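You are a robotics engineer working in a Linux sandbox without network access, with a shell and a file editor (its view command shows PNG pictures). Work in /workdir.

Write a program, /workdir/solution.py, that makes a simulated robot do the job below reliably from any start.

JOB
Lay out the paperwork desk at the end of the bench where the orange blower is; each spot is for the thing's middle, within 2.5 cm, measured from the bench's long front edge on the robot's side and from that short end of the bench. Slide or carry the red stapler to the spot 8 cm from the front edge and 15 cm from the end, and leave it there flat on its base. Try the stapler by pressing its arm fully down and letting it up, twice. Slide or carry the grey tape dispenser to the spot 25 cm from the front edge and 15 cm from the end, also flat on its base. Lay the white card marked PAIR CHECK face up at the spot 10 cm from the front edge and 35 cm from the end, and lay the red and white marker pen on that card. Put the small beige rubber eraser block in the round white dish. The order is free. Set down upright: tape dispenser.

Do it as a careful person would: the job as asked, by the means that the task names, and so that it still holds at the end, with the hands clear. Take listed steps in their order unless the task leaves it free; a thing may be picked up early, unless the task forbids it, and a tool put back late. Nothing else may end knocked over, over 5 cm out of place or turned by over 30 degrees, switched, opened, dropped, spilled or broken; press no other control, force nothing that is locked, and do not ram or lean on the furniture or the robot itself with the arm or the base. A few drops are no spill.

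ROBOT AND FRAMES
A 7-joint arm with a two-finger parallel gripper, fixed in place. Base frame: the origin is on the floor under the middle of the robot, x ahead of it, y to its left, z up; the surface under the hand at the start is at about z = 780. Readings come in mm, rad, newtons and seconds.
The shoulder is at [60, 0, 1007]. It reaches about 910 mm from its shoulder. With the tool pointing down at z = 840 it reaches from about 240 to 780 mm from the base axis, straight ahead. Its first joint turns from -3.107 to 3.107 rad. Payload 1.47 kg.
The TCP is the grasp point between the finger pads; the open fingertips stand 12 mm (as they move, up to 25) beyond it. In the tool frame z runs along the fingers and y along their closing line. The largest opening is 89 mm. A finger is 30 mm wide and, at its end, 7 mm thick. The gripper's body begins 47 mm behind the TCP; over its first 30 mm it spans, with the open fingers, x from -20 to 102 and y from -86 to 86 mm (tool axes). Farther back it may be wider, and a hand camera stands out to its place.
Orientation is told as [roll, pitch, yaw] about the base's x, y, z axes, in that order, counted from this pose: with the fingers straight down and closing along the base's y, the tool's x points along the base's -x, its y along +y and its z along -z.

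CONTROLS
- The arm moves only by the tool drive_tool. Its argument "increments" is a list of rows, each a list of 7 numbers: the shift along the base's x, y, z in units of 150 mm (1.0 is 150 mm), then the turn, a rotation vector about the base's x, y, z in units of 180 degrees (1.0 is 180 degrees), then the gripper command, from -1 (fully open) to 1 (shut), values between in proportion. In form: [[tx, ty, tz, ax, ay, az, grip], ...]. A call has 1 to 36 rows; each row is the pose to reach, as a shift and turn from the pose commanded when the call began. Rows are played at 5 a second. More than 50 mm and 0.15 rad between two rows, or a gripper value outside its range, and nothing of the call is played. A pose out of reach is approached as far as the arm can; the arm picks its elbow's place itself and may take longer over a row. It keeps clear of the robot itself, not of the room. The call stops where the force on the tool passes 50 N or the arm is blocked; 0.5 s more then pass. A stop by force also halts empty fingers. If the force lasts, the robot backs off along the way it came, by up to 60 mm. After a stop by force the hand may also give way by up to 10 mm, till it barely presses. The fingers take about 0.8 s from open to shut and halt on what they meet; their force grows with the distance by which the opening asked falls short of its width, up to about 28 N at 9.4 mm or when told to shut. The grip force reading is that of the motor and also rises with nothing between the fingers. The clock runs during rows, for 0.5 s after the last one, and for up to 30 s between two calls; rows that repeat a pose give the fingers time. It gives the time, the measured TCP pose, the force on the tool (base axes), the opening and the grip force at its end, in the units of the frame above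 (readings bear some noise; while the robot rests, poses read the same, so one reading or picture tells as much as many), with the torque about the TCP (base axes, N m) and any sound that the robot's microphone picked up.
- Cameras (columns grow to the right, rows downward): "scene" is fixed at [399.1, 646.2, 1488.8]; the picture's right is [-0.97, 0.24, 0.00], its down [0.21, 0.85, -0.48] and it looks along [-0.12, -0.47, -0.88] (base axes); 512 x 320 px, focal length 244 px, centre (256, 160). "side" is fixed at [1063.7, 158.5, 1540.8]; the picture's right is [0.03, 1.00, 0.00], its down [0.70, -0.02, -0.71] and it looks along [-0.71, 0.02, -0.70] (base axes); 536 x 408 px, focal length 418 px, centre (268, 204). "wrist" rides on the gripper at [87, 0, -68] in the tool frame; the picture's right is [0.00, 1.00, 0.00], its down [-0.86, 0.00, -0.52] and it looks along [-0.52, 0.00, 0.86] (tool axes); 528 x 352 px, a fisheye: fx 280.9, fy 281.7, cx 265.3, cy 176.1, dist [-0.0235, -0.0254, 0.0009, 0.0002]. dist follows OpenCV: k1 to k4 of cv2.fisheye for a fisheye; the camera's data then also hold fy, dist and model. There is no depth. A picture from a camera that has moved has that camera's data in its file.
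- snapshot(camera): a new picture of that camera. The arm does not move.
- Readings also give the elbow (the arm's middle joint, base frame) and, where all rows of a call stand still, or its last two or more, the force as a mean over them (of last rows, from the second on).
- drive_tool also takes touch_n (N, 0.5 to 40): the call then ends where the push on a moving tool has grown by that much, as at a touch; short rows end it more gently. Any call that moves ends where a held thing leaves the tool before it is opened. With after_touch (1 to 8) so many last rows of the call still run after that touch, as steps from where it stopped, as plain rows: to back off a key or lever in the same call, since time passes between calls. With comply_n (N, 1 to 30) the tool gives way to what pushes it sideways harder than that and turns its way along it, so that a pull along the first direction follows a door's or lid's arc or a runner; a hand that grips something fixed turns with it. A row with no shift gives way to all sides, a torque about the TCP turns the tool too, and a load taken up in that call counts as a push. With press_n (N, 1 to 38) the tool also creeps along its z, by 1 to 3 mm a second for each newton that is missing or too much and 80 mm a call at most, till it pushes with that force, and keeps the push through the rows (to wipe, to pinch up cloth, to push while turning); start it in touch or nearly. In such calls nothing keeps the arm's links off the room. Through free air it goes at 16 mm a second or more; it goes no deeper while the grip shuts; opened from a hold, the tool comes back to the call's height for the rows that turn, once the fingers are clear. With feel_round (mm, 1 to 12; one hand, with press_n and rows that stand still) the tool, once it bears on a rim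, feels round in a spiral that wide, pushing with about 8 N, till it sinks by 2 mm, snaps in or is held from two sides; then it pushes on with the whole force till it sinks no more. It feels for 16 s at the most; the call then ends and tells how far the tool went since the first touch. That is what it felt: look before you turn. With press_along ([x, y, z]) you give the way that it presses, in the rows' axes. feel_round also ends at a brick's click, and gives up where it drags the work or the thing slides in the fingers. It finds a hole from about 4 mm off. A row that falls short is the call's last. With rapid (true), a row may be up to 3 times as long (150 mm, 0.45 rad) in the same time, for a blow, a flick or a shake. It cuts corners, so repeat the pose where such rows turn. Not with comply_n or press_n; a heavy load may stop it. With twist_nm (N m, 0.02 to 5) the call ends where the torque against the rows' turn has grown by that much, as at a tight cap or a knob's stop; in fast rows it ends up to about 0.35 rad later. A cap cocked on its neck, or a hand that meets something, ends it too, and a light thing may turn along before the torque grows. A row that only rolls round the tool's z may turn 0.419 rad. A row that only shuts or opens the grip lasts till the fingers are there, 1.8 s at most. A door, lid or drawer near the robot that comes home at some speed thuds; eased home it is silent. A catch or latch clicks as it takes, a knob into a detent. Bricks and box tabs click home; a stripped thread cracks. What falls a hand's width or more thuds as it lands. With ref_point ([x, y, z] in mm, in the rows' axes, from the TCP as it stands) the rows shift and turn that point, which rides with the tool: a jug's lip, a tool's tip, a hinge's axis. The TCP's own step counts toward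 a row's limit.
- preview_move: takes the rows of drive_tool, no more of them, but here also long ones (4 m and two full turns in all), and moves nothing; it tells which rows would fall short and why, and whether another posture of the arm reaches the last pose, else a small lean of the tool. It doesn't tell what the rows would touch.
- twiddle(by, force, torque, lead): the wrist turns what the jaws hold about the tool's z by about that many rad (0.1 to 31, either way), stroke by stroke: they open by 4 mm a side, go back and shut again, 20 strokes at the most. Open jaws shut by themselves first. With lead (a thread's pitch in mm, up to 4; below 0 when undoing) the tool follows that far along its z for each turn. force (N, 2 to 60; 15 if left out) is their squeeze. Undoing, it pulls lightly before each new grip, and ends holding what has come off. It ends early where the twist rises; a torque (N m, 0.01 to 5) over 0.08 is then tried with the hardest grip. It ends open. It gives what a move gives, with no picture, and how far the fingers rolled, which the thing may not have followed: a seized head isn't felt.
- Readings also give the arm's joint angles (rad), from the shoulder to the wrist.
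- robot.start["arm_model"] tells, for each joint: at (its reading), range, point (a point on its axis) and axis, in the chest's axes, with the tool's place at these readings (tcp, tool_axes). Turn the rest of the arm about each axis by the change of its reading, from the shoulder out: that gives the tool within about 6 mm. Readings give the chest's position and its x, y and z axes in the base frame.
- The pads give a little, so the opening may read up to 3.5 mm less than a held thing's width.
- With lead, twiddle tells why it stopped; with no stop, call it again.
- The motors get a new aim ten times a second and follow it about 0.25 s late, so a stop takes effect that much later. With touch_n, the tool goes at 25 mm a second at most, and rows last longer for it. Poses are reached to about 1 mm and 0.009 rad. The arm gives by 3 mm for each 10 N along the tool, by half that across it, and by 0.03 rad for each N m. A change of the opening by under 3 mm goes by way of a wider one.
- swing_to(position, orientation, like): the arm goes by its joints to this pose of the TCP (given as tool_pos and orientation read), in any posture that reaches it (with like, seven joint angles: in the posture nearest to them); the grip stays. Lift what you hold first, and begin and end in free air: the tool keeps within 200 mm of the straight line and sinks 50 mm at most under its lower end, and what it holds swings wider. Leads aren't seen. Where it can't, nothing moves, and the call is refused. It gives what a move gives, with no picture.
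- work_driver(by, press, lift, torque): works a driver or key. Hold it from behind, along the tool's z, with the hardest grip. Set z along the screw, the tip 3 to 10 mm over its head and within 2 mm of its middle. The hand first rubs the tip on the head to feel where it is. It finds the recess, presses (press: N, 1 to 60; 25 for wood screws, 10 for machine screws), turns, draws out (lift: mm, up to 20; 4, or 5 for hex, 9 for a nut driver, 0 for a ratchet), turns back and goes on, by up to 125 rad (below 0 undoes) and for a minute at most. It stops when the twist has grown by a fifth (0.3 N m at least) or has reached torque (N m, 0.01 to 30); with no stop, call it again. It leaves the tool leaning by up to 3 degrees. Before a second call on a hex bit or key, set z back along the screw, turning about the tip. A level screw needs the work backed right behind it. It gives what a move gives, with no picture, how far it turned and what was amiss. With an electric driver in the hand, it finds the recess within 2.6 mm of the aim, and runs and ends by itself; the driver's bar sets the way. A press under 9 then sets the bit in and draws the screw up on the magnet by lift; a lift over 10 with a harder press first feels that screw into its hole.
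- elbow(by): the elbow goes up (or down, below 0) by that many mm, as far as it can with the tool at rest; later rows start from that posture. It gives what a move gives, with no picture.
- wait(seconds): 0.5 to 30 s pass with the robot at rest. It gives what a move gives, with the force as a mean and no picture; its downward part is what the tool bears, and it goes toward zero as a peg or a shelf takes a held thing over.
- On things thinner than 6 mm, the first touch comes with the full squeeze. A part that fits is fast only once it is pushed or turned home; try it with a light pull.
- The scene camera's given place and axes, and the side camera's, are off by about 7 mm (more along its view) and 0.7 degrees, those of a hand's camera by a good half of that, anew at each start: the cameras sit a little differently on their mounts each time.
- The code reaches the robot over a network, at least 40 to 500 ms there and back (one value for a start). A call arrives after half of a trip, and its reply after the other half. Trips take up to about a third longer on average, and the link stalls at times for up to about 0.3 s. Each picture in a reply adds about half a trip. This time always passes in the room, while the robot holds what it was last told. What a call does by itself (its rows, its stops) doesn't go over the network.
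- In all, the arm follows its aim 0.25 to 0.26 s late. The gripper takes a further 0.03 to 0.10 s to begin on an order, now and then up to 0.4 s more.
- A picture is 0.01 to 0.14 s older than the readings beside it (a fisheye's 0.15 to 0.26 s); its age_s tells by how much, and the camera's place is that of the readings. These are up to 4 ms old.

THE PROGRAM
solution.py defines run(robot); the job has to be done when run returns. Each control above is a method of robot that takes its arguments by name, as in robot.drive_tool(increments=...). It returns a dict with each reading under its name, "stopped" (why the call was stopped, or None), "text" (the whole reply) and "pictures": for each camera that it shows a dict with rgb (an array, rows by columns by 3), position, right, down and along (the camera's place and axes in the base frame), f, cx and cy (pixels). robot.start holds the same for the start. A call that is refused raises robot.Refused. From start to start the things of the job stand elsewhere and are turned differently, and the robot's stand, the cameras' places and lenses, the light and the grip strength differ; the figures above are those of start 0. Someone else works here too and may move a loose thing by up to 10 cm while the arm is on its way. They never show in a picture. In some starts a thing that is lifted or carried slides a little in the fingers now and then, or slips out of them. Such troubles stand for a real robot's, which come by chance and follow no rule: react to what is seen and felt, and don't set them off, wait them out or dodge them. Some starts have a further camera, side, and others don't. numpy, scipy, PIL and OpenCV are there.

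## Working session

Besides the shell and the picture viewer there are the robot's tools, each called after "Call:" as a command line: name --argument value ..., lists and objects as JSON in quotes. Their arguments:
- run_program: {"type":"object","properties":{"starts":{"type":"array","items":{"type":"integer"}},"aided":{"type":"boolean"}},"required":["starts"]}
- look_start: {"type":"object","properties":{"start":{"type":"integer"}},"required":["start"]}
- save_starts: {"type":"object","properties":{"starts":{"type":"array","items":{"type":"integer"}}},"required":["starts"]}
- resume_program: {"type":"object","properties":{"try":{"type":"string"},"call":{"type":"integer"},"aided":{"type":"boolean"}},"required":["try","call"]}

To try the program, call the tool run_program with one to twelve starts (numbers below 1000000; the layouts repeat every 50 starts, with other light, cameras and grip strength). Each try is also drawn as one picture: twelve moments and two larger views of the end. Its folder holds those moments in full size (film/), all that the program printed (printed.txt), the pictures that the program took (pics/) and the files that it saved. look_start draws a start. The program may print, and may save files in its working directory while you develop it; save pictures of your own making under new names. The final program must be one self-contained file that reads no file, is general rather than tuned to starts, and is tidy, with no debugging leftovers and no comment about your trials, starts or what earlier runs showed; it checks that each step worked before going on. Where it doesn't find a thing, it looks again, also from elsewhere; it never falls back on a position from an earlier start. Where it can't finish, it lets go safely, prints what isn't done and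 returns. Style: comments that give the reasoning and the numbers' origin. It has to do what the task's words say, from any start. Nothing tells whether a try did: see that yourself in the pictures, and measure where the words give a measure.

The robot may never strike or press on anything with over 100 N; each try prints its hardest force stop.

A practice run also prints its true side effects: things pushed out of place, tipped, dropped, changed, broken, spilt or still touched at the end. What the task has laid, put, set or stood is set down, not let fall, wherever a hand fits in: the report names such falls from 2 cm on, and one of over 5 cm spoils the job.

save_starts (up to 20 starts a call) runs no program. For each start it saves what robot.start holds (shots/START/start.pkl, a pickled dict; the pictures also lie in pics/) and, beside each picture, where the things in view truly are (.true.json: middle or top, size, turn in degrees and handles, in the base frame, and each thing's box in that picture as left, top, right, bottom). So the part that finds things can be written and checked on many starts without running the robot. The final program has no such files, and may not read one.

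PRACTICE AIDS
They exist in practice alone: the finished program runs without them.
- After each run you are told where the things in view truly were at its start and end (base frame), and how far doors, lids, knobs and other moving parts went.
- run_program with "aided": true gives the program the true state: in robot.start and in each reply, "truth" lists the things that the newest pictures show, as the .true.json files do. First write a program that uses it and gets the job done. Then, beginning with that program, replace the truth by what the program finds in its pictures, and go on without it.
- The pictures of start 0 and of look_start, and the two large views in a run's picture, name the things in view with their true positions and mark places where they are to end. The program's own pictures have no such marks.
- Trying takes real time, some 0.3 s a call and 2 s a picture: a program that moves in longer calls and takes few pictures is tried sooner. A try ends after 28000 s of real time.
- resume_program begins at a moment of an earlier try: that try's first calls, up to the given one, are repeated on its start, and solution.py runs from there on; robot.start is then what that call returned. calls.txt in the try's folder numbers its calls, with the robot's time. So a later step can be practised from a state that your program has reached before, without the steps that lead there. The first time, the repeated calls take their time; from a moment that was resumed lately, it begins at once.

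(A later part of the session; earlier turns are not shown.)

```bash
cd /workdir; ls; ls runs | tail -30; wc -l dev/v?.py
```

```text
dev
pics
runs
shots
solution.py
start0
view
032_start318
032_start325
033_start317
033_start374
033_start407
033_start408
034_start408
035_start176
035_start407
035_start408
035_start62
036_start500
036_start501
036_start502
036_start504
036_start509
036_start510
036_start511
036_start513
036_start514
036_start515
037_start516
037_start519
037_start520
037_start521
037_start522
037_start523
037_start527
037_start528
037_start529
  327 dev/v1.py
  319 dev/v2.py
   76 dev/v3.py
  316 dev/v4.py
  699 dev/v5.py
 1737 total
```

```bash
cd /workdir/dev; cat v4.py
```

```text
from v3 import *
# ----------------------------------------------------------------------- arm

SHOULDER = np.array([60.0, 0.0, 1007.0])


class Trouble(Exception):
    """A step can't be done."""


class Slip(Trouble):
    """A thing has slid in the fingers, or out of them."""


@dataclass
class Pose:
    xyz: np.ndarray
    yaw: float
    tilt: float = 0.0

    def __post_init__(self):
        self.axes = tool_axes(self.yaw, self.tilt)

    @staticmethod
    def of_camera(xy, z, yaw, tilt):
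        return Pose(np.append(xy, z) - tool_axes(yaw, tilt) @ CAMERA_IN_TOOL, yaw, tilt)

    def raised(self, by):
        return replace(self, xyz=self.xyz + [0, 0, by])

    def backed_to(self, z):
        """Drawn back along the fingers till the TCP is at this height."""
        return replace(self, xyz=self.xyz + self.axes[:, 2] * (z - self.xyz[2]) / self.axes[2, 2])

    def twist(self):
        """The wrist's last joint is at mid-range when the camera faces away from the robot."""
        return self.yaw - heading(self.xyz) + 180

    def untwisted(self):
        """The same pose with its yaw counted so that the wrist can get there."""
        return replace(self, yaw=self.yaw - self.twist() + wrap(self.twist()))

    def towards(self, other, count):
        return [Pose(self.xyz + share * (other.xyz - self.xyz),
                     self.yaw + share * (other.yaw - self.yaw),
                     self.tilt + share * (other.tilt - self.tilt))
                for share in np.arange(1, count + 1) / count]

    def stretch(self):
        """Distance of the wrist, 247 mm behind the TCP, from the shoulder; 712 at most."""
        return distance(self.xyz - 247 * self.axes[:, 2], SHOULDER)

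    def within_reach(self):
        """Drawn in towards the robot, at the same height, if the arm can't stretch so far."""
        return replace(self, xyz=self.xyz - np.append(
            1.15 * max(0, self.stretch() - 695) * unit(heading(self.xyz)), 0))

    def strain(self):
        """0 for an easy pose, over 200 for one that the arm can't take. The last joint
        ends at 175 degrees, and the twist is up to 20 off its reading."""
        stretch, twist = self.stretch(), abs(self.twist())
        return (max(0, stretch - 675) / 4 + 200 * (stretch > 702)
                + max(0, twist - 105) / 6 + 400 * (twist > 155))

    def clearance(self, points, boxes):
        """Least gap between the points and boxes of the hand that come in along the
        fingers. The boxes are taken as solid from one side of the hand to the other."""
        x, y, z = ((points - self.xyz) @ self.axes).T
        y = np.abs(y)
        return min(np.max([xs[0] - x, x - xs[1], y - ys[1], z - zs[1]], axis=0).min(initial=99)
                   for xs, ys, zs in boxes)


def hand_boxes(opening):
    return finger_boxes(opening) + PALM_BOXES


def hand_points(opening):
    """Points all over the side of the hand that faces the work, in the tool frame."""
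    return np.vstack([tops((*xs, ys[1], zs[1])) for xs, ys, zs in hand_boxes(opening)])


ANY_HAND = np.vstack([hand_points(FULL_OPENING), hand_points(20)])[::3]


class Arm:
    def __init__(self, robot):
        self.robot = robot
        self.state = robot.start
        self.grip = None

    @property
    def pose(self):
        _, tilt, yaw = np.degrees(self.state["orientation"])
        return Pose(np.array(self.state["tool_pos"], float), yaw, tilt).untwisted()

    @property
    def opening(self):
        return self.state["gripper_width"]

    def push(self):
        """The upward force on the tool, as a mean at rest: one reading may be 1 N off."""
        if self.state.get("mean force") is None:
            self.state = self.robot.wait(seconds=0.5)
        return self.state["mean force"][2]

    def laden(self):
        """Whether anything is between the shut fingers; the pen, at 16 mm, is the thinnest."""
        return self.grip == 1 and self.opening > 8

    def wound(self):
        """The arm picks its own posture. With the wrist flipped over, it soon runs into its
        joints' ends; with the elbow low, it sweeps over the bench."""
        joints = np.abs(self.state["joint angles"])
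        return joints[4] > 1.7 or joints[::2].max() > 2.95 or self.state["elbow"][2] < 1100

    def swing(self, pose):
        """Goes to a pose by the joints, ending with the elbow up and the wrist at mid-range.
        Where the robot finds no such way, the straight one has to do."""
        try:
            self.state = self.robot.swing_to(
                position=pose.xyz.tolist(),
                orientation=np.radians([0, pose.tilt, pose.yaw]).tolist(),
                like=[np.radians(heading(pose.xyz)), -0.5, 0, 1.7, 0, 1.4, 0])
        except self.robot.Refused:
            self.follow([pose])

    def drive(self, rows, **options):
        self.state = self.robot.drive_tool(
            increments=[[*map(float, row), self.grip] for row in rows], **options)
        return not self.state["stopped"]

    def follow(self, poses, step=40.0, **options):
        """Goes through the poses, step mm a row. False if the robot stopped on the way."""
        path, last = [], self.pose
        for pose in poses:
            # Under 5 degrees a row keeps a call's whole turn under half a circle.
            turn = np.hypot(pose.yaw - last.yaw, pose.tilt - last.tilt)
            count = int(max(distance(pose.xyz, last.xyz) / step, turn / 4.9)) + 1
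            path += last.towards(pose, count)
            last = pose
        for first in range(0, len(path), 34):         # a call takes 36 rows
            part = path[first:first + 34]
            now = Rotation.from_euler("xyz", self.state["orientation"]).as_matrix() @ TOOL_DOWN
            rows = [[*(pose.xyz - self.state["tool_pos"]) / 150,
                     *Rotation.from_matrix(pose.axes @ now.T).as_rotvec() / np.pi] for pose in part]
            # The arm lags by 0.25 s and a picture by as much again: two rows of rest.
            if not self.drive(rows + rows[-1:] * 2, **options) or not self.near(part[-1], 9):
                return False
        return True

    def near(self, pose, gap):
        now = self.pose
        return (distance(now.xyz, pose.xyz) < gap
                and np.hypot(wrap(now.yaw - pose.yaw), now.tilt - pose.tilt) < 3)

    def go(self, pose, step=40.0, **options):
        """Goes to a pose, and once more if it ended short. True if it got there."""
        arrived = self.follow([pose], step, **options)
        if arrived and not self.near(pose, 1.5):
            arrived = self.follow([pose], step, **options)
        return arrived and self.near(pose, 5)

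    def set_opening(self, opening):
        grip = float(np.clip(1 - 2 * opening / FULL_OPENING, -1, 1))
        if grip != self.grip:
            self.grip = grip
            self.drive([[0.0] * 6] * 3)


# ------------------------------------------------------------------ planning


@dataclass
class Grip:
    """A way to put the fingers on a thing, in the thing's own frame."""
    x: float                          # along its length
    tips: float                       # height of the fingertips over its base
    width: float                      # the opening while they work
    opening: float                    # the opening on the way in and out
    cost: float                       # how much worse than the best way, as mm of clearance
    turn: float = 0.0                 # of the tool against the thing
    tilt: float = 0.0
    y: float = 0.0                    # across it
    firm: bool = True                 # False: only good for getting it out of a corner

    def pose(self, thing):
        """The lower corner of a leaning fingertip counts for the height, and the point
        12 mm up the pad for the place."""
        yaw, lean = thing.yaw + self.turn, np.radians(self.tilt)
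        height = self.tips + 15 * abs(np.sin(lean)) + 12 * np.cos(lean)
        pad = thing.world(np.array([self.x, self.y, height]))
        return Pose(pad - (tip_length(self.width) - 12) * tool_axes(yaw, self.tilt)[:, 2],
                    yaw, self.tilt)


def variants(grips, turns=(0, 180), tilts=(0,)):
    return [replace(grip, turn=grip.turn + turn, tilt=tilt, cost=grip.cost + abs(tilt) / 8)
            for grip, turn, tilt in product(grips, turns, tilts)]


LEANS = (0, 12, 24, 34, -12)
ALL_ROUND = range(0, 360, 15)
# Low, in the middle and with 7 mm to spare beside each finger is best. The other grips
# are for things that stand close to their neighbours.
GRIPS = {
    # Leaning fingers would meet the stapler's thin base at one point and let it swivel,
    # so they take it higher up, by its arm.
    STAPLER: [grip for x in (0, -18, 18, -36, 36, 54) for spare in (14, 9)
              for tips, tilts in ((5, (0,)), (22, LEANS))
              for cost in [abs(x) / 8 + (tips - 5) / 4 + (14 - spare) / 2]
              for grip in variants([Grip(x, tips, 36, 36 + spare, cost)], tilts=tilts)],
    # Hemmed in on both sides, the dispenser can still be lifted by its roll of tape.
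    DISPENSER: variants([Grip(x, tips, 58, 58 + spare,
                              abs(x) / 3 + (tips - 12) / 4 + (14 - spare) / 2, firm=abs(x) < 20)
                         for x in (0, -14, 14, -45, 45) for tips in (12, 20, 28)
                         for spare in (14, 9)]
                        + [Grip(28, 57, 19, 34, 14)], tilts=LEANS),
    PEN: variants([Grip(x, 2.5, 16, 34, abs(x) / 5) for x in (0, -15, 15, -30, 30)], tilts=(0, 15)),
    # Only when held upright by its narrow side does the eraser fit into the dish with the fingers.
    ERASER: (variants([Grip(0, 3, 40, 56, 0), Grip(0, 6, 40, 49, 4)], tilts=(0, 12, -12))
             + variants([Grip(x, 3, 40, 50, 2 + abs(x) / 8, firm=False) for x in (0, -16, 16)]
                        + [Grip(0, 3, 56, 66, 3 + abs(y) / 6, turn=90, y=y, firm=False)
                           for y in (0, -12, 12)], tilts=(0, 12, 24, 36, 48, -12, -20))),
    # The card is too thin to pinch: shut fingers press on it and slide it.
    CARD: variants([Grip(x, 2, 0, 0, abs(x) / 8 + abs(y) / 6, y=y)
                    for x in (0, -30, 30) for y in (0, -20, 20)], ALL_ROUND, (0, 12)),
    # Fingers spread inside the dish, above an eraser on its floor, drag it.
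    DISH: variants([Grip(0, 29, 52, 30, 0)], ALL_ROUND, (0, 8)),
}
# Near the front of the stapler's arm, where its top is 57 mm high.
PRESSES = variants([Grip(-41, 57, 0, 0, 0)], (0, 90, 180, 270))


def shoves(kind, end):
    """Shut fingers, which stand out by up to 22 mm, low down and 6 mm off one end of a thing."""
    return variants([Grip(end * (kind.size[0] / 2 + 22 + 6), kind.size[2] / 6, 0, 0, 0)],
                    (0, 90, 180, 270), LEANS)


def crowding(clearance):
    """Cost of a gap: none from 12 mm on, and steep below the 3 mm that fits may be off."""
    return np.maximum(0, 12 - clearance) * 0.7 + np.maximum(0, 3 - clearance) * 5


def cheapest(options, further):
    """The least (cost, option) once further(option), which is slow and never below 0, is added."""
    best = (np.inf, None)
    for cost, option in sorted(options, key=lambda pair: pair[0]):
        if cost < best[0]:
            best = min(best, (cost + further(option), option), key=lambda pair: pair[0])
    return best


def underside(thing, grip):
    """Points under the hand and the thing that it holds."""
    pose = grip.pose(thing)
    return np.vstack([hand_points(grip.width) @ pose.axes.T + pose.xyz,
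                      thing.world(thing.kind.body * [1, 1, 0])])


def plan_route(bench, obstacles, thing, goal, grip, toll):
    """The cheapest way for a held thing to its goal, as (xy, yaw, lift needed) every 15 mm.
    It turns at one place. Each mm that it must be lifted adds toll to the cost of a mm of
    the way, and obstacles close beside it or the bench's edge add some too."""
    ends = np.array([thing.xy, goal.xy])
    grid = Grid(5.0, ends.min(axis=0) - 260, ends.max(axis=0) + 260)
    heights = grid.heights(obstacles - [0, 0, bench.z])
    margin = bench.margins(grid.xy).min(axis=-1)
    patch = Grid(grid.step, (-150, -150), (151, 151))

    def lift_needed(yaw):
        below = underside(replace(thing, xy=np.zeros(2), yaw=yaw, z=0.0), grip)
        shape = patch.heights(-below)     # mirrored, as a dilation wants it
        return ndimage.grey_dilation(heights, footprint=shape > -1000, structure=shape).clip(0)

    def price(lift):
        return (1 + toll * (lift + 0.3 * ndimage.maximum_filter(lift, size=7))
                + np.interp(margin, (15, 30, 50, 65), (200, 20, 3, 0)))

    def spread(lift, source):
        index = np.arange(lift.size).reshape(lift.shape)
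        cost = price(lift).ravel()
        one, two, length = [], [], []
        for a, b, long in ((index[1:], index[:-1], 1), (index[:, 1:], index[:, :-1], 1),
                           (index[1:, 1:], index[:-1, :-1], 1.414),
                           (index[1:, :-1], index[:-1, 1:], 1.414)):
            one.append(a.ravel())
            two.append(b.ravel())
            length.append(long * (cost[one[-1]] + cost[two[-1]]) / 2)
        graph = sparse.csr_matrix((np.hstack(length), (np.hstack(one), np.hstack(two))),
                                  shape=(lift.size,) * 2)
        return dijkstra(graph, False, index[grid.cells(source)], return_predecessors=True)

    def trace(before, cell):
        cells = [cell]
        while before[cells[-1]] >= 0:
            cells.append(before[cells[-1]])
        return cells

    yaws = np.linspace(thing.yaw, goal.yaw, int(abs(goal.yaw - thing.yaw) / 15) + 2)
    lifts = [lift_needed(yaw) for yaw in yaws]
    turning = np.max(lifts, axis=0)
    (out, to_start), (home, to_goal) = spread(lifts[0], thing.xy), spread(lifts[-1], goal.xy)
    corner = np.argmin(out + home + 10 * price(turning).ravel())
    first, second = trace(to_start, corner)[::-1], trace(to_goal, corner)
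    turn = [corner] * len(yaws)
    xy = grid.xy.reshape(-1, 2)[first + turn + second]
    xy[0], xy[-1] = ends
    yaw = np.r_[[thing.yaw] * len(first), yaws, [goal.yaw] * len(second)]
    lift = np.r_[lifts[0].ravel()[first], turning.ravel()[turn], lifts[-1].ravel()[second]]
    # At both ends the hand is known to fit, whatever the coarse raster says.
    lift[(distance(xy, ends[0]) < 14) | (distance(xy, ends[1]) < 14)] = 0
    lift = ndimage.maximum_filter1d(lift, 11)
    xy[2:-2] = ndimage.uniform_filter1d(xy, 5, axis=0)[2:-2]
    return [(xy[k], yaw[k], lift[k]) for k in [*range(0, len(xy) - 2, 3), -1]]
```

```bash
cd /workdir/dev; sed -n 1,380p v5.py
```

```text
from v4 import *
# ----------------------------------------------------------------------- job

# The spots asked for, as distances from the bench's end and from its front edge.
SPOTS = {STAPLER: (150, 80), DISPENSER: (150, 250), CARD: (350, 100)}
SPOT_LEEWAY = 22.0                    # of the 25 mm allowed, 3 are kept for the measuring
DISH_LEEWAY = 47.0                    # likewise of the 50 mm that it may end out of place
DISH_RADIUS = DISH.size[0] / 2
DISH_FLOOR = 8.0                      # its height over the bench
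WEIGHTS = {STAPLER: 2.1, DISPENSER: 6.1}      # N, as the wrist feels them; the rest is light
TOUCH = 2.5                           # N; the force readings scatter by under 1
BUMP = 4.0                            # N; more than grazing a loose thing takes


def around(xy, radii, step=15):
    return np.array([xy + radius * unit(angle) for radius in radii
                     for angle in (range(0, 360, step) if radius else [0])])


def finger_room(goal, dish_xy):
    """Gap between a dish at these places and a thing, with the fingers beside its middle
    as they let go: 30 mm wide, and standing out by 4 mm of opening and 14.3 of their own."""
    fingers = replace(goal, kind=replace(goal.kind, size=(30, goal.kind.size[1] + 2 * 18.3, 0)))
    return np.minimum(goal.gap(dish_xy) - 3, fingers.gap(dish_xy)) - DISH_RADIUS


class Desk:
    def __init__(self, robot):
        self.robot = robot
        self.arm = Arm(robot)
        self.mount = np.zeros(6)
        self.bench = self.clutter = self.dish_home = None
        self.things = {}
        self.shunned = []             # poses that the hand didn't get to
        self.touches = []             # those of them where it met something
        self.aims = {}                # where the stapler and the dispenser were last to go
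        self.presses = 0

    # -- looking

    def snapshot(self):
        return self.robot.snapshot(camera="wrist")["pictures"]["wrist"]

    @staticmethod
    def lookout(bearing):
        """An easy pose for the arm, high over everything, with the camera looking down."""
        return Pose.of_camera(480 * unit(bearing), BENCH_Z + 400, bearing - 180, 30)

    def overviews(self):
        """Camera poses over the clutter's front, so that its faces are seen edge on, and
        over the desk. They are turned and leant differently, which the calibration needs."""
        views = ((700, 270, 370, -125, 30), (480, 290, 370, -180, 15),
                 (170, 360, 420, -90, 30), (120, 120, 350, 0, 10))
        return [Pose.of_camera(self.bench.spot(u, v), self.bench.z + height,
                               heading(self.bench.along) + turn, tilt).untwisted().within_reach()
                for u, v, height, turn, tilt in views]

    def survey(self):
        """Finds the bench, the camera's true seat, the clutter and the things."""
        def pictures():
            return [Picture(shot, FULL_OPENING, self.mount) for shot in shots]

        self.arm.set_opening(FULL_OPENING)
        shots = []
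        for bearing in (65, 30, -5, -40, 100):        # the last two only if need be
            if not shots:
                self.arm.swing(self.lookout(bearing))
            self.arm.follow([self.lookout(bearing)])
            shots.append(self.snapshot())
            self.bench = len(shots) >= 3 and rough_bench(pictures(), BENCH_Z)
            if self.bench:
                break
        else:
            raise Trouble("the bench's end with the blower isn't in sight")
        for pose in self.overviews():
            self.arm.follow([pose])
            shots.append(self.snapshot())
        z = calibrate(pictures(), self.mount)
        views = pictures()
        self.bench = refine_bench(rough_bench(views, z) or self.bench, views)
        self.clutter = Clutter(self.bench, views)
        for kind in KINDS:
            self.note(self.seek(kind, views, Grid(3.0)))

    def seek(self, kind, pictures, grid):
        """The card may be partly under or behind the tall things, and the tape in the
        dispenser has nearly the eraser's colour."""
        tall = [self.things[other] for other in (STAPLER, DISPENSER) if other in self.things]
        if kind is CARD:
            pictures = [picture.without(tall) for picture in pictures]
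        fit = find(kind, pictures, self.bench, grid, self.things.get(kind))
        if fit and kind is ERASER and any(thing.gap(fit.xy) < 10 for thing in tall):
            return None
        return fit

    def note(self, thing):
        """Keeps a new fit. A dish that has jumped was moved by someone else, and then
        belongs where they put it."""
        if thing is None:
            return
        if thing.kind is DISH:
            if self.dish_home is None:
                self.dish_home = thing.xy
            elif DISH in self.things and thing.differs(self.things[DISH], 15):
                self.dish_home = self.dish_home + thing.xy - self.things[DISH].xy
        self.things[thing.kind] = thing
        self.clutter.exempt(thing)

    def look(self, wanted, held=None):
        """Takes a picture, seeks one thing in it and checks whether others in plain view
        have moved. True if the wanted one was found."""
        picture = Picture(self.snapshot(), self.arm.opening, self.mount)
        picture = picture.without([held] if held else [])
        self.clutter.carve(picture)
        z, found = self.bench.z, False
        for kind in KINDS:
            known = self.things.get(kind)
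            if kind is wanted:
                middle, reach = picture.on_plane(picture.centre, z)[0], picture.origin[2] - z + 60
            elif known and picture.shows(known) and not (held and held.kind is kind):
                middle, reach = known.xy, 180
            else:
                continue
            fit = self.seek(kind, [picture], Grid(3.0, middle - reach, middle + reach))
            if kind is wanted:
                found = fit is not None
                self.note(fit)
            elif fit and fit.score > max(kind.sure + 0.1, 0.6) and fit.differs(known, 10):
                self.note(fit)
        return found

    def view_of(self, xy, turn=0):
        """The pose from which the camera looks straight down on a place."""
        return Pose.of_camera(xy, self.bench.z + 300, heading(xy) - 180 + turn, 30)

    def locate(self, kind):
        """Looks for a thing from here, then from over its last place, then from all over."""
        self.arm.set_opening(FULL_OPENING)
        if self.look(kind):
            return self.things[kind]
        last = self.things.get(kind)
        for pose in [self.view_of(last.xy, turn) for turn in (45, -45) if last] + self.overviews():
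            self.unwind()
            self.travel(pose)
            if self.look(kind):
                return self.things[kind]
        raise Trouble(f"the {kind.name} is nowhere to be seen")

    def thing(self, kind):
        return self.things.get(kind) or self.locate(kind)

    # -- keeping clear

    def obstacles(self, *ignored):
        """Points on all that stands up from the bench, save the ignored kinds."""
        return np.vstack([self.clutter.points()] + [
            thing.body() for kind, thing in self.things.items() if kind not in (CARD, *ignored)])

    def room(self, *ignored):
        """A function that gives the distance in plan from places to the nearest obstacle."""
        tree = cKDTree(self.obstacles(*ignored)[:, :2])
        return lambda xy: tree.query(xy)[0]

    def headroom(self):
        """A function that gives how far a pose must go up for the hand to keep 25 mm from
        everything, and to be no lower than 160 mm, which is good for a look."""
        grid = Grid(5.0)
        heights = ndimage.maximum_filter(grid.heights(self.obstacles()), size=11) + 25

        def missing(pose):
            hand = ANY_HAND @ pose.axes.T + pose.xyz
            return max(0, self.bench.z + 160 - pose.xyz[2],
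                       np.max(heights[grid.cells(hand[:, :2])] - hand[:, 2]))
        return missing

    def hover(self, pose, missing=None):
        """The pose drawn back along the fingers till the hand is clear."""
        missing = missing or self.headroom()
        while missing(pose) > 0.5:
            pose = pose.backed_to(pose.xyz[2] + min(missing(pose), 15))
        return pose

    def rise(self):
        """A lost hold stops the first try, so there is a second."""
        for _ in range(2):
            hover = self.hover(self.arm.pose)
            if hover.xyz[2] < self.arm.pose.xyz[2] + 9 or self.arm.follow([hover], step=25):
                break

    def unwind(self):
        """A swing may sink by 50 mm, so it starts 100 mm over the blower, the tallest thing."""
        if self.arm.wound():
            self.rise()
            pose, high = self.arm.pose, self.bench.z + Clutter.BLOWER + 100
            self.arm.follow([pose.raised(max(0, high - pose.xyz[2])).within_reach()])
            if self.arm.pose.xyz[2] > high - 20:
                self.arm.swing(self.lookout(heading(pose.xyz)))

    def travel(self, pose):
        """Takes the empty hand to a pose, over everything that is on the way."""
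        self.rise()
        start, missing = self.arm.pose, self.headroom()
        path = start.towards(pose, int(max(distance(start.xyz, pose.xyz) / 25,
                                           abs(start.yaw - pose.yaw) / 9.5)) + 1)
        lifts = ndimage.maximum_filter1d([missing(p) for p in path], 3)
        path = [p.raised(lift).within_reach() for p, lift in zip(path, lifts)]
        if not self.arm.follow(path + [pose.raised(missing(pose)).within_reach()]):
            if self.arm.state["stopped"]:
                raise Trouble("something is in the arm's way")

    def hand_gap(self, pose, opening, obstacles):
        near = obstacles[distance(obstacles[:, :2], pose.xyz[:2]) < 200]
        if pose.tilt:                 # a leaning hand can meet an obstacle's side as well
            near = np.vstack([near - np.outer(near[:, 2] - self.bench.z, [0, 0, share])
                              for share in (0, 0.2, 0.4, 0.6)])
        return pose.clearance(near, hand_boxes(opening))

    def choose_goal(self, thing, grip, goals, obstacles):
        """Of goals that are as good for the job, the one that suits a grip best, and its cost."""
        options = []
        for goal in goals:
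            pose = grip.pose(goal).untwisted()
            goal = replace(goal, yaw=pose.yaw - grip.turn)
            options.append((pose.raised(60).strain() + abs(goal.yaw - thing.yaw) / 40, goal))
        return cheapest(options, lambda goal: crowding(
            self.hand_gap(grip.pose(goal), grip.width + 8, obstacles) + 4))

    def choose_grip(self, thing, grips, goals=None):
        """The grip that is easiest for the arm and keeps the hand clearest, both here and at
        the goal, and its gap here. Having to set the thing down and grip it anew counts as 15."""
        obstacles = self.obstacles(thing.kind, *[ERASER] * (thing.kind is DISH))
        at_goal = self.obstacles(thing.kind, *[DISH] * (thing.kind is ERASER))
        missing, options = self.headroom(), []
        for grip in grips:
            pose = grip.pose(thing).untwisted()
            cost = (grip.cost + pose.strain() + abs(pose.yaw - self.arm.pose.yaw) / 120
                    + 3 * max(0, 3 - pose.clearance(thing.body(), PALM_BOXES))
                    + 25 * sum(distance(pose.xyz, bad.xyz) < 12 for bad in self.shunned))
            options.append((cost, replace(grip, turn=pose.yaw - thing.yaw)))

        def gap(grip):
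            return self.hand_gap(grip.pose(thing), max(grip.opening, grip.width), obstacles)

        def further(grip):
            pose = grip.pose(thing)
            cost = crowding(gap(grip)) + max(0, self.hover(pose, missing).strain() - pose.strain())
            if goals:
                last = grip if grip.firm else grips[0]
                cost += self.choose_goal(thing, last, goals(), at_goal)[0] + 15 * (not grip.firm)
            return cost

        grip = cheapest(options, further)[1]
        return grip, gap(grip)

    def free_place(self, thing, grip, waiting):
        """The nearest place where a held thing can be let go and later gripped in the best
        way. If it has to wait there, that is off the desk's spots as well."""
        obstacles = self.obstacles(thing.kind)
        taken = [self.things[CARD]] if CARD in self.things else []
        if waiting:
            taken += [Thing(kind, self.spot(kind), heading(self.bench.along), self.bench.z)
                      for kind in SPOTS if kind is not thing.kind]
        tree = cKDTree(np.vstack([obstacles] + [other.body() for other in taken])[:, :2])
        options = []
        for xy in around(thing.xy, range(30, 331, 15)):
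            there = replace(thing, xy=xy, z=self.bench.z)
            plan = there.body()[::3, :2]
            cost = (distance(xy, thing.xy) / 20 + 3 * crowding(tree.query(plan)[0].min() - 8)
                    + 3 * max(0, 30 - self.bench.margins(plan).min()))
            options.append((cost, there))

        def awkward(there, grip, spare):
            pose = grip.pose(there).untwisted()
            return pose.strain() + crowding(self.hand_gap(pose, grip.opening, obstacles) - spare)

        return cheapest(options, lambda there: awkward(there, grip, 0) + min(
            awkward(there, best, 10) for best in variants(GRIPS[thing.kind][:1])))[1]

    # -- handling

    def approach(self, kind, grips, goals=None):
        """Brings the fingertips to 15 mm over a thing, and returns it with the grip to use.
        Someone may move it meanwhile, so it is seen afresh from above and from there."""
        thing, doubted = self.thing(kind), False
        for _ in range(6):
            self.unwind()
            grip, _ = self.choose_grip(thing, grips, goals)
            self.travel(self.hover(grip.pose(thing)))
            thing = self.locate(kind)
            grip, gap = self.choose_grip(thing, grips, goals)
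            pose = grip.pose(thing)
            hover, now = self.hover(pose), self.arm.pose
            if distance(hover.xyz, now.xyz) > 60 or abs(hover.yaw - now.yaw) > 45:
                self.travel(hover)
                if self.locate(kind).differs(thing, 8):
                    thing = self.things[kind]
                    continue
                thing = self.things[kind]
                pose = grip.pose(thing)
            if gap < -4:              # more than the maps and shapes are drawn too large
                raise Trouble(f"there is no room for the hand at the {kind.name}")
            self.arm.set_opening(grip.opening)
            self.travel(self.hover(pose))
            above = pose.backed_to(pose.xyz[2] + kind.size[2] + 15 - grip.tips)
            if not self.feel(above, pose, step=5):
                thing = self.back_off(kind)
                continue
            seen = self.look(kind)
            if not self.things[kind].differs(thing, 7) and (seen or doubted):
                self.things[kind] = thing
                return thing, grip
            thing, doubted = self.things[kind], not seen
        raise Trouble(f"the hand doesn't get at the {kind.name}")

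    def feel(self, pose, aim=None, step=3):
        """Goes gently to a pose. If it doesn't get there, the aim is shunned from then on."""
        if self.arm.go(pose, step, touch_n=TOUCH):
            return True
        print("the hand was held up on its way down")
        if self.arm.state["stopped"]:
            self.touches.append(aim or pose)
        self.shunned.append(aim or pose)
        return False

    def back_off(self, kind):
        self.rise()
        return self.locate(kind)

    def pick(self, thing, grip):
        """Feels its way down round a thing and grips it. True if the width is right."""
        if not self.feel(grip.pose(thing)):
            return False
        self.arm.set_opening(0)
        if self.holds(grip):
            return True
        print(f"missed the {thing.kind.name}")
        self.arm.set_opening(grip.opening)
        return False

    def holds(self, grip):
        return abs(self.arm.opening - grip.width) < 6

    def in_hand(self, thing, grip):
        """Where the held thing is now."""
        pose = self.arm.pose
        thing = replace(thing, yaw=pose.yaw - grip.turn)
        shift = pose.xyz - grip.pose(thing).xyz
        return replace(thing, xy=thing.xy + shift[:2], z=thing.z + shift[2])

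    def check_hold(self, thing, grip):
        """A thing that slides down changes the opening, or lands and so stops weighing.
        Held by one end, it may trail anyway."""
        weight = WEIGHTS.get(thing.kind, 0) * grip.firm
        if not self.holds(grip) or weight and -self.arm.push() < 0.7 * weight:
            raise Slip(f"the {thing.kind.name} has slipped")

    def carry(self, thing, grip, goal):
        """Carries a thing 12 mm over the bench, or 7 mm over what it can't go round, so that
        a slip does no harm. The hold is checked every 60 mm. True if it got there."""
        route = plan_route(self.bench, self.obstacles(thing.kind), thing, goal, grip, toll=0.5)
        poses = [grip.pose(replace(thing, xy=xy, yaw=yaw, z=self.bench.z + max(12, lift + 7)))
                 for xy, yaw, lift in route]
        going = self.arm.follow(poses[:1], step=20)   # taking up its weight is no bump
        self.check_hold(thing, grip)
        for first in range(1, len(poses), 4):
            going = going and self.arm.follow(poses[first:first + 4], step=10, touch_n=BUMP)
            self.check_hold(thing, grip)
        return going and self.arm.go(poses[-1], step=10, touch_n=BUMP)

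    def lower(self, grip, goal):
        """Lowers the held thing till its weight is taken, or 5 mm past the goal's level.
        True if it got within 9 mm of that level."""
        pose = grip.pose(goal)
        self.arm.follow([pose.raised(-5)], step=1.5, touch_n=WEIGHTS.get(goal.kind, 0) + 2)
        return self.arm.pose.xyz[2] < pose.xyz[2] + 9

    def deliver(self, thing, grip, goals, support):
        """Sets the held thing down at one of goals(). The support that it is to lie on or in
        is looked at once more before that. True if it has come down there."""
        obstacles = self.obstacles(thing.kind, support)
```

```bash
cd /workdir; wc runs/037_start520/dbg.txt; grep -n -i -E "UNWIND|refus|swing|held up" runs/037_start520/dbg.txt | cut -c1-220 | head -40
```

```text
  322  4659 28339 runs/037_start520/dbg.txt
2:      #2 t5 swing r0 uvNone h298.1 rpy[0, 30, -115] w88.7 F[-0.2, 0.1, 0.8] j3 0.6   
41:UNWIND [1.246, -0.761, -0.302, 2.833, 2.403, -0.26, -2.543]
67:UNWIND [0.911, 1.166, 0.77, 0.426, 2.449, -1.644, -1.412]
85:UNWIND [0.901, 1.073, 0.831, 0.63, 2.435, -1.609, -1.258]
109:UNWIND [0.339, 0.909, 0.768, 0.942, 2.557, -1.47, -1.295]
113:UNWIND [0.457, 1.005, 0.166, 0.457, 2.944, -1.674, -1.731]
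122:the hand was held up on its way down
130:the hand was held up on its way down
138:the hand was held up on its way down
141:UNWIND [-0.042, 1.244, 1.524, 0.382, 1.576, -1.576, -2.623]
148:the hand was held up on its way down
156:the hand was held up on its way down
160:UNWIND [0.054, 1.239, 1.319, 0.473, 1.566, -1.6, -1.967]
167:the hand was held up on its way down
174:UNWIND [0.035, 1.237, 1.323, 0.51, 1.567, -1.6, -1.946]
198:UNWIND [0.089, 0.672, 1.382, 1.805, 2.449, -1.274, -0.691]
200:      #164 t313 swing r0 uv[151, 85] h297.7 rpy[0, 30, -128] w88.5 F[0.6, -0.7, 0.2] j3 0.6   
```

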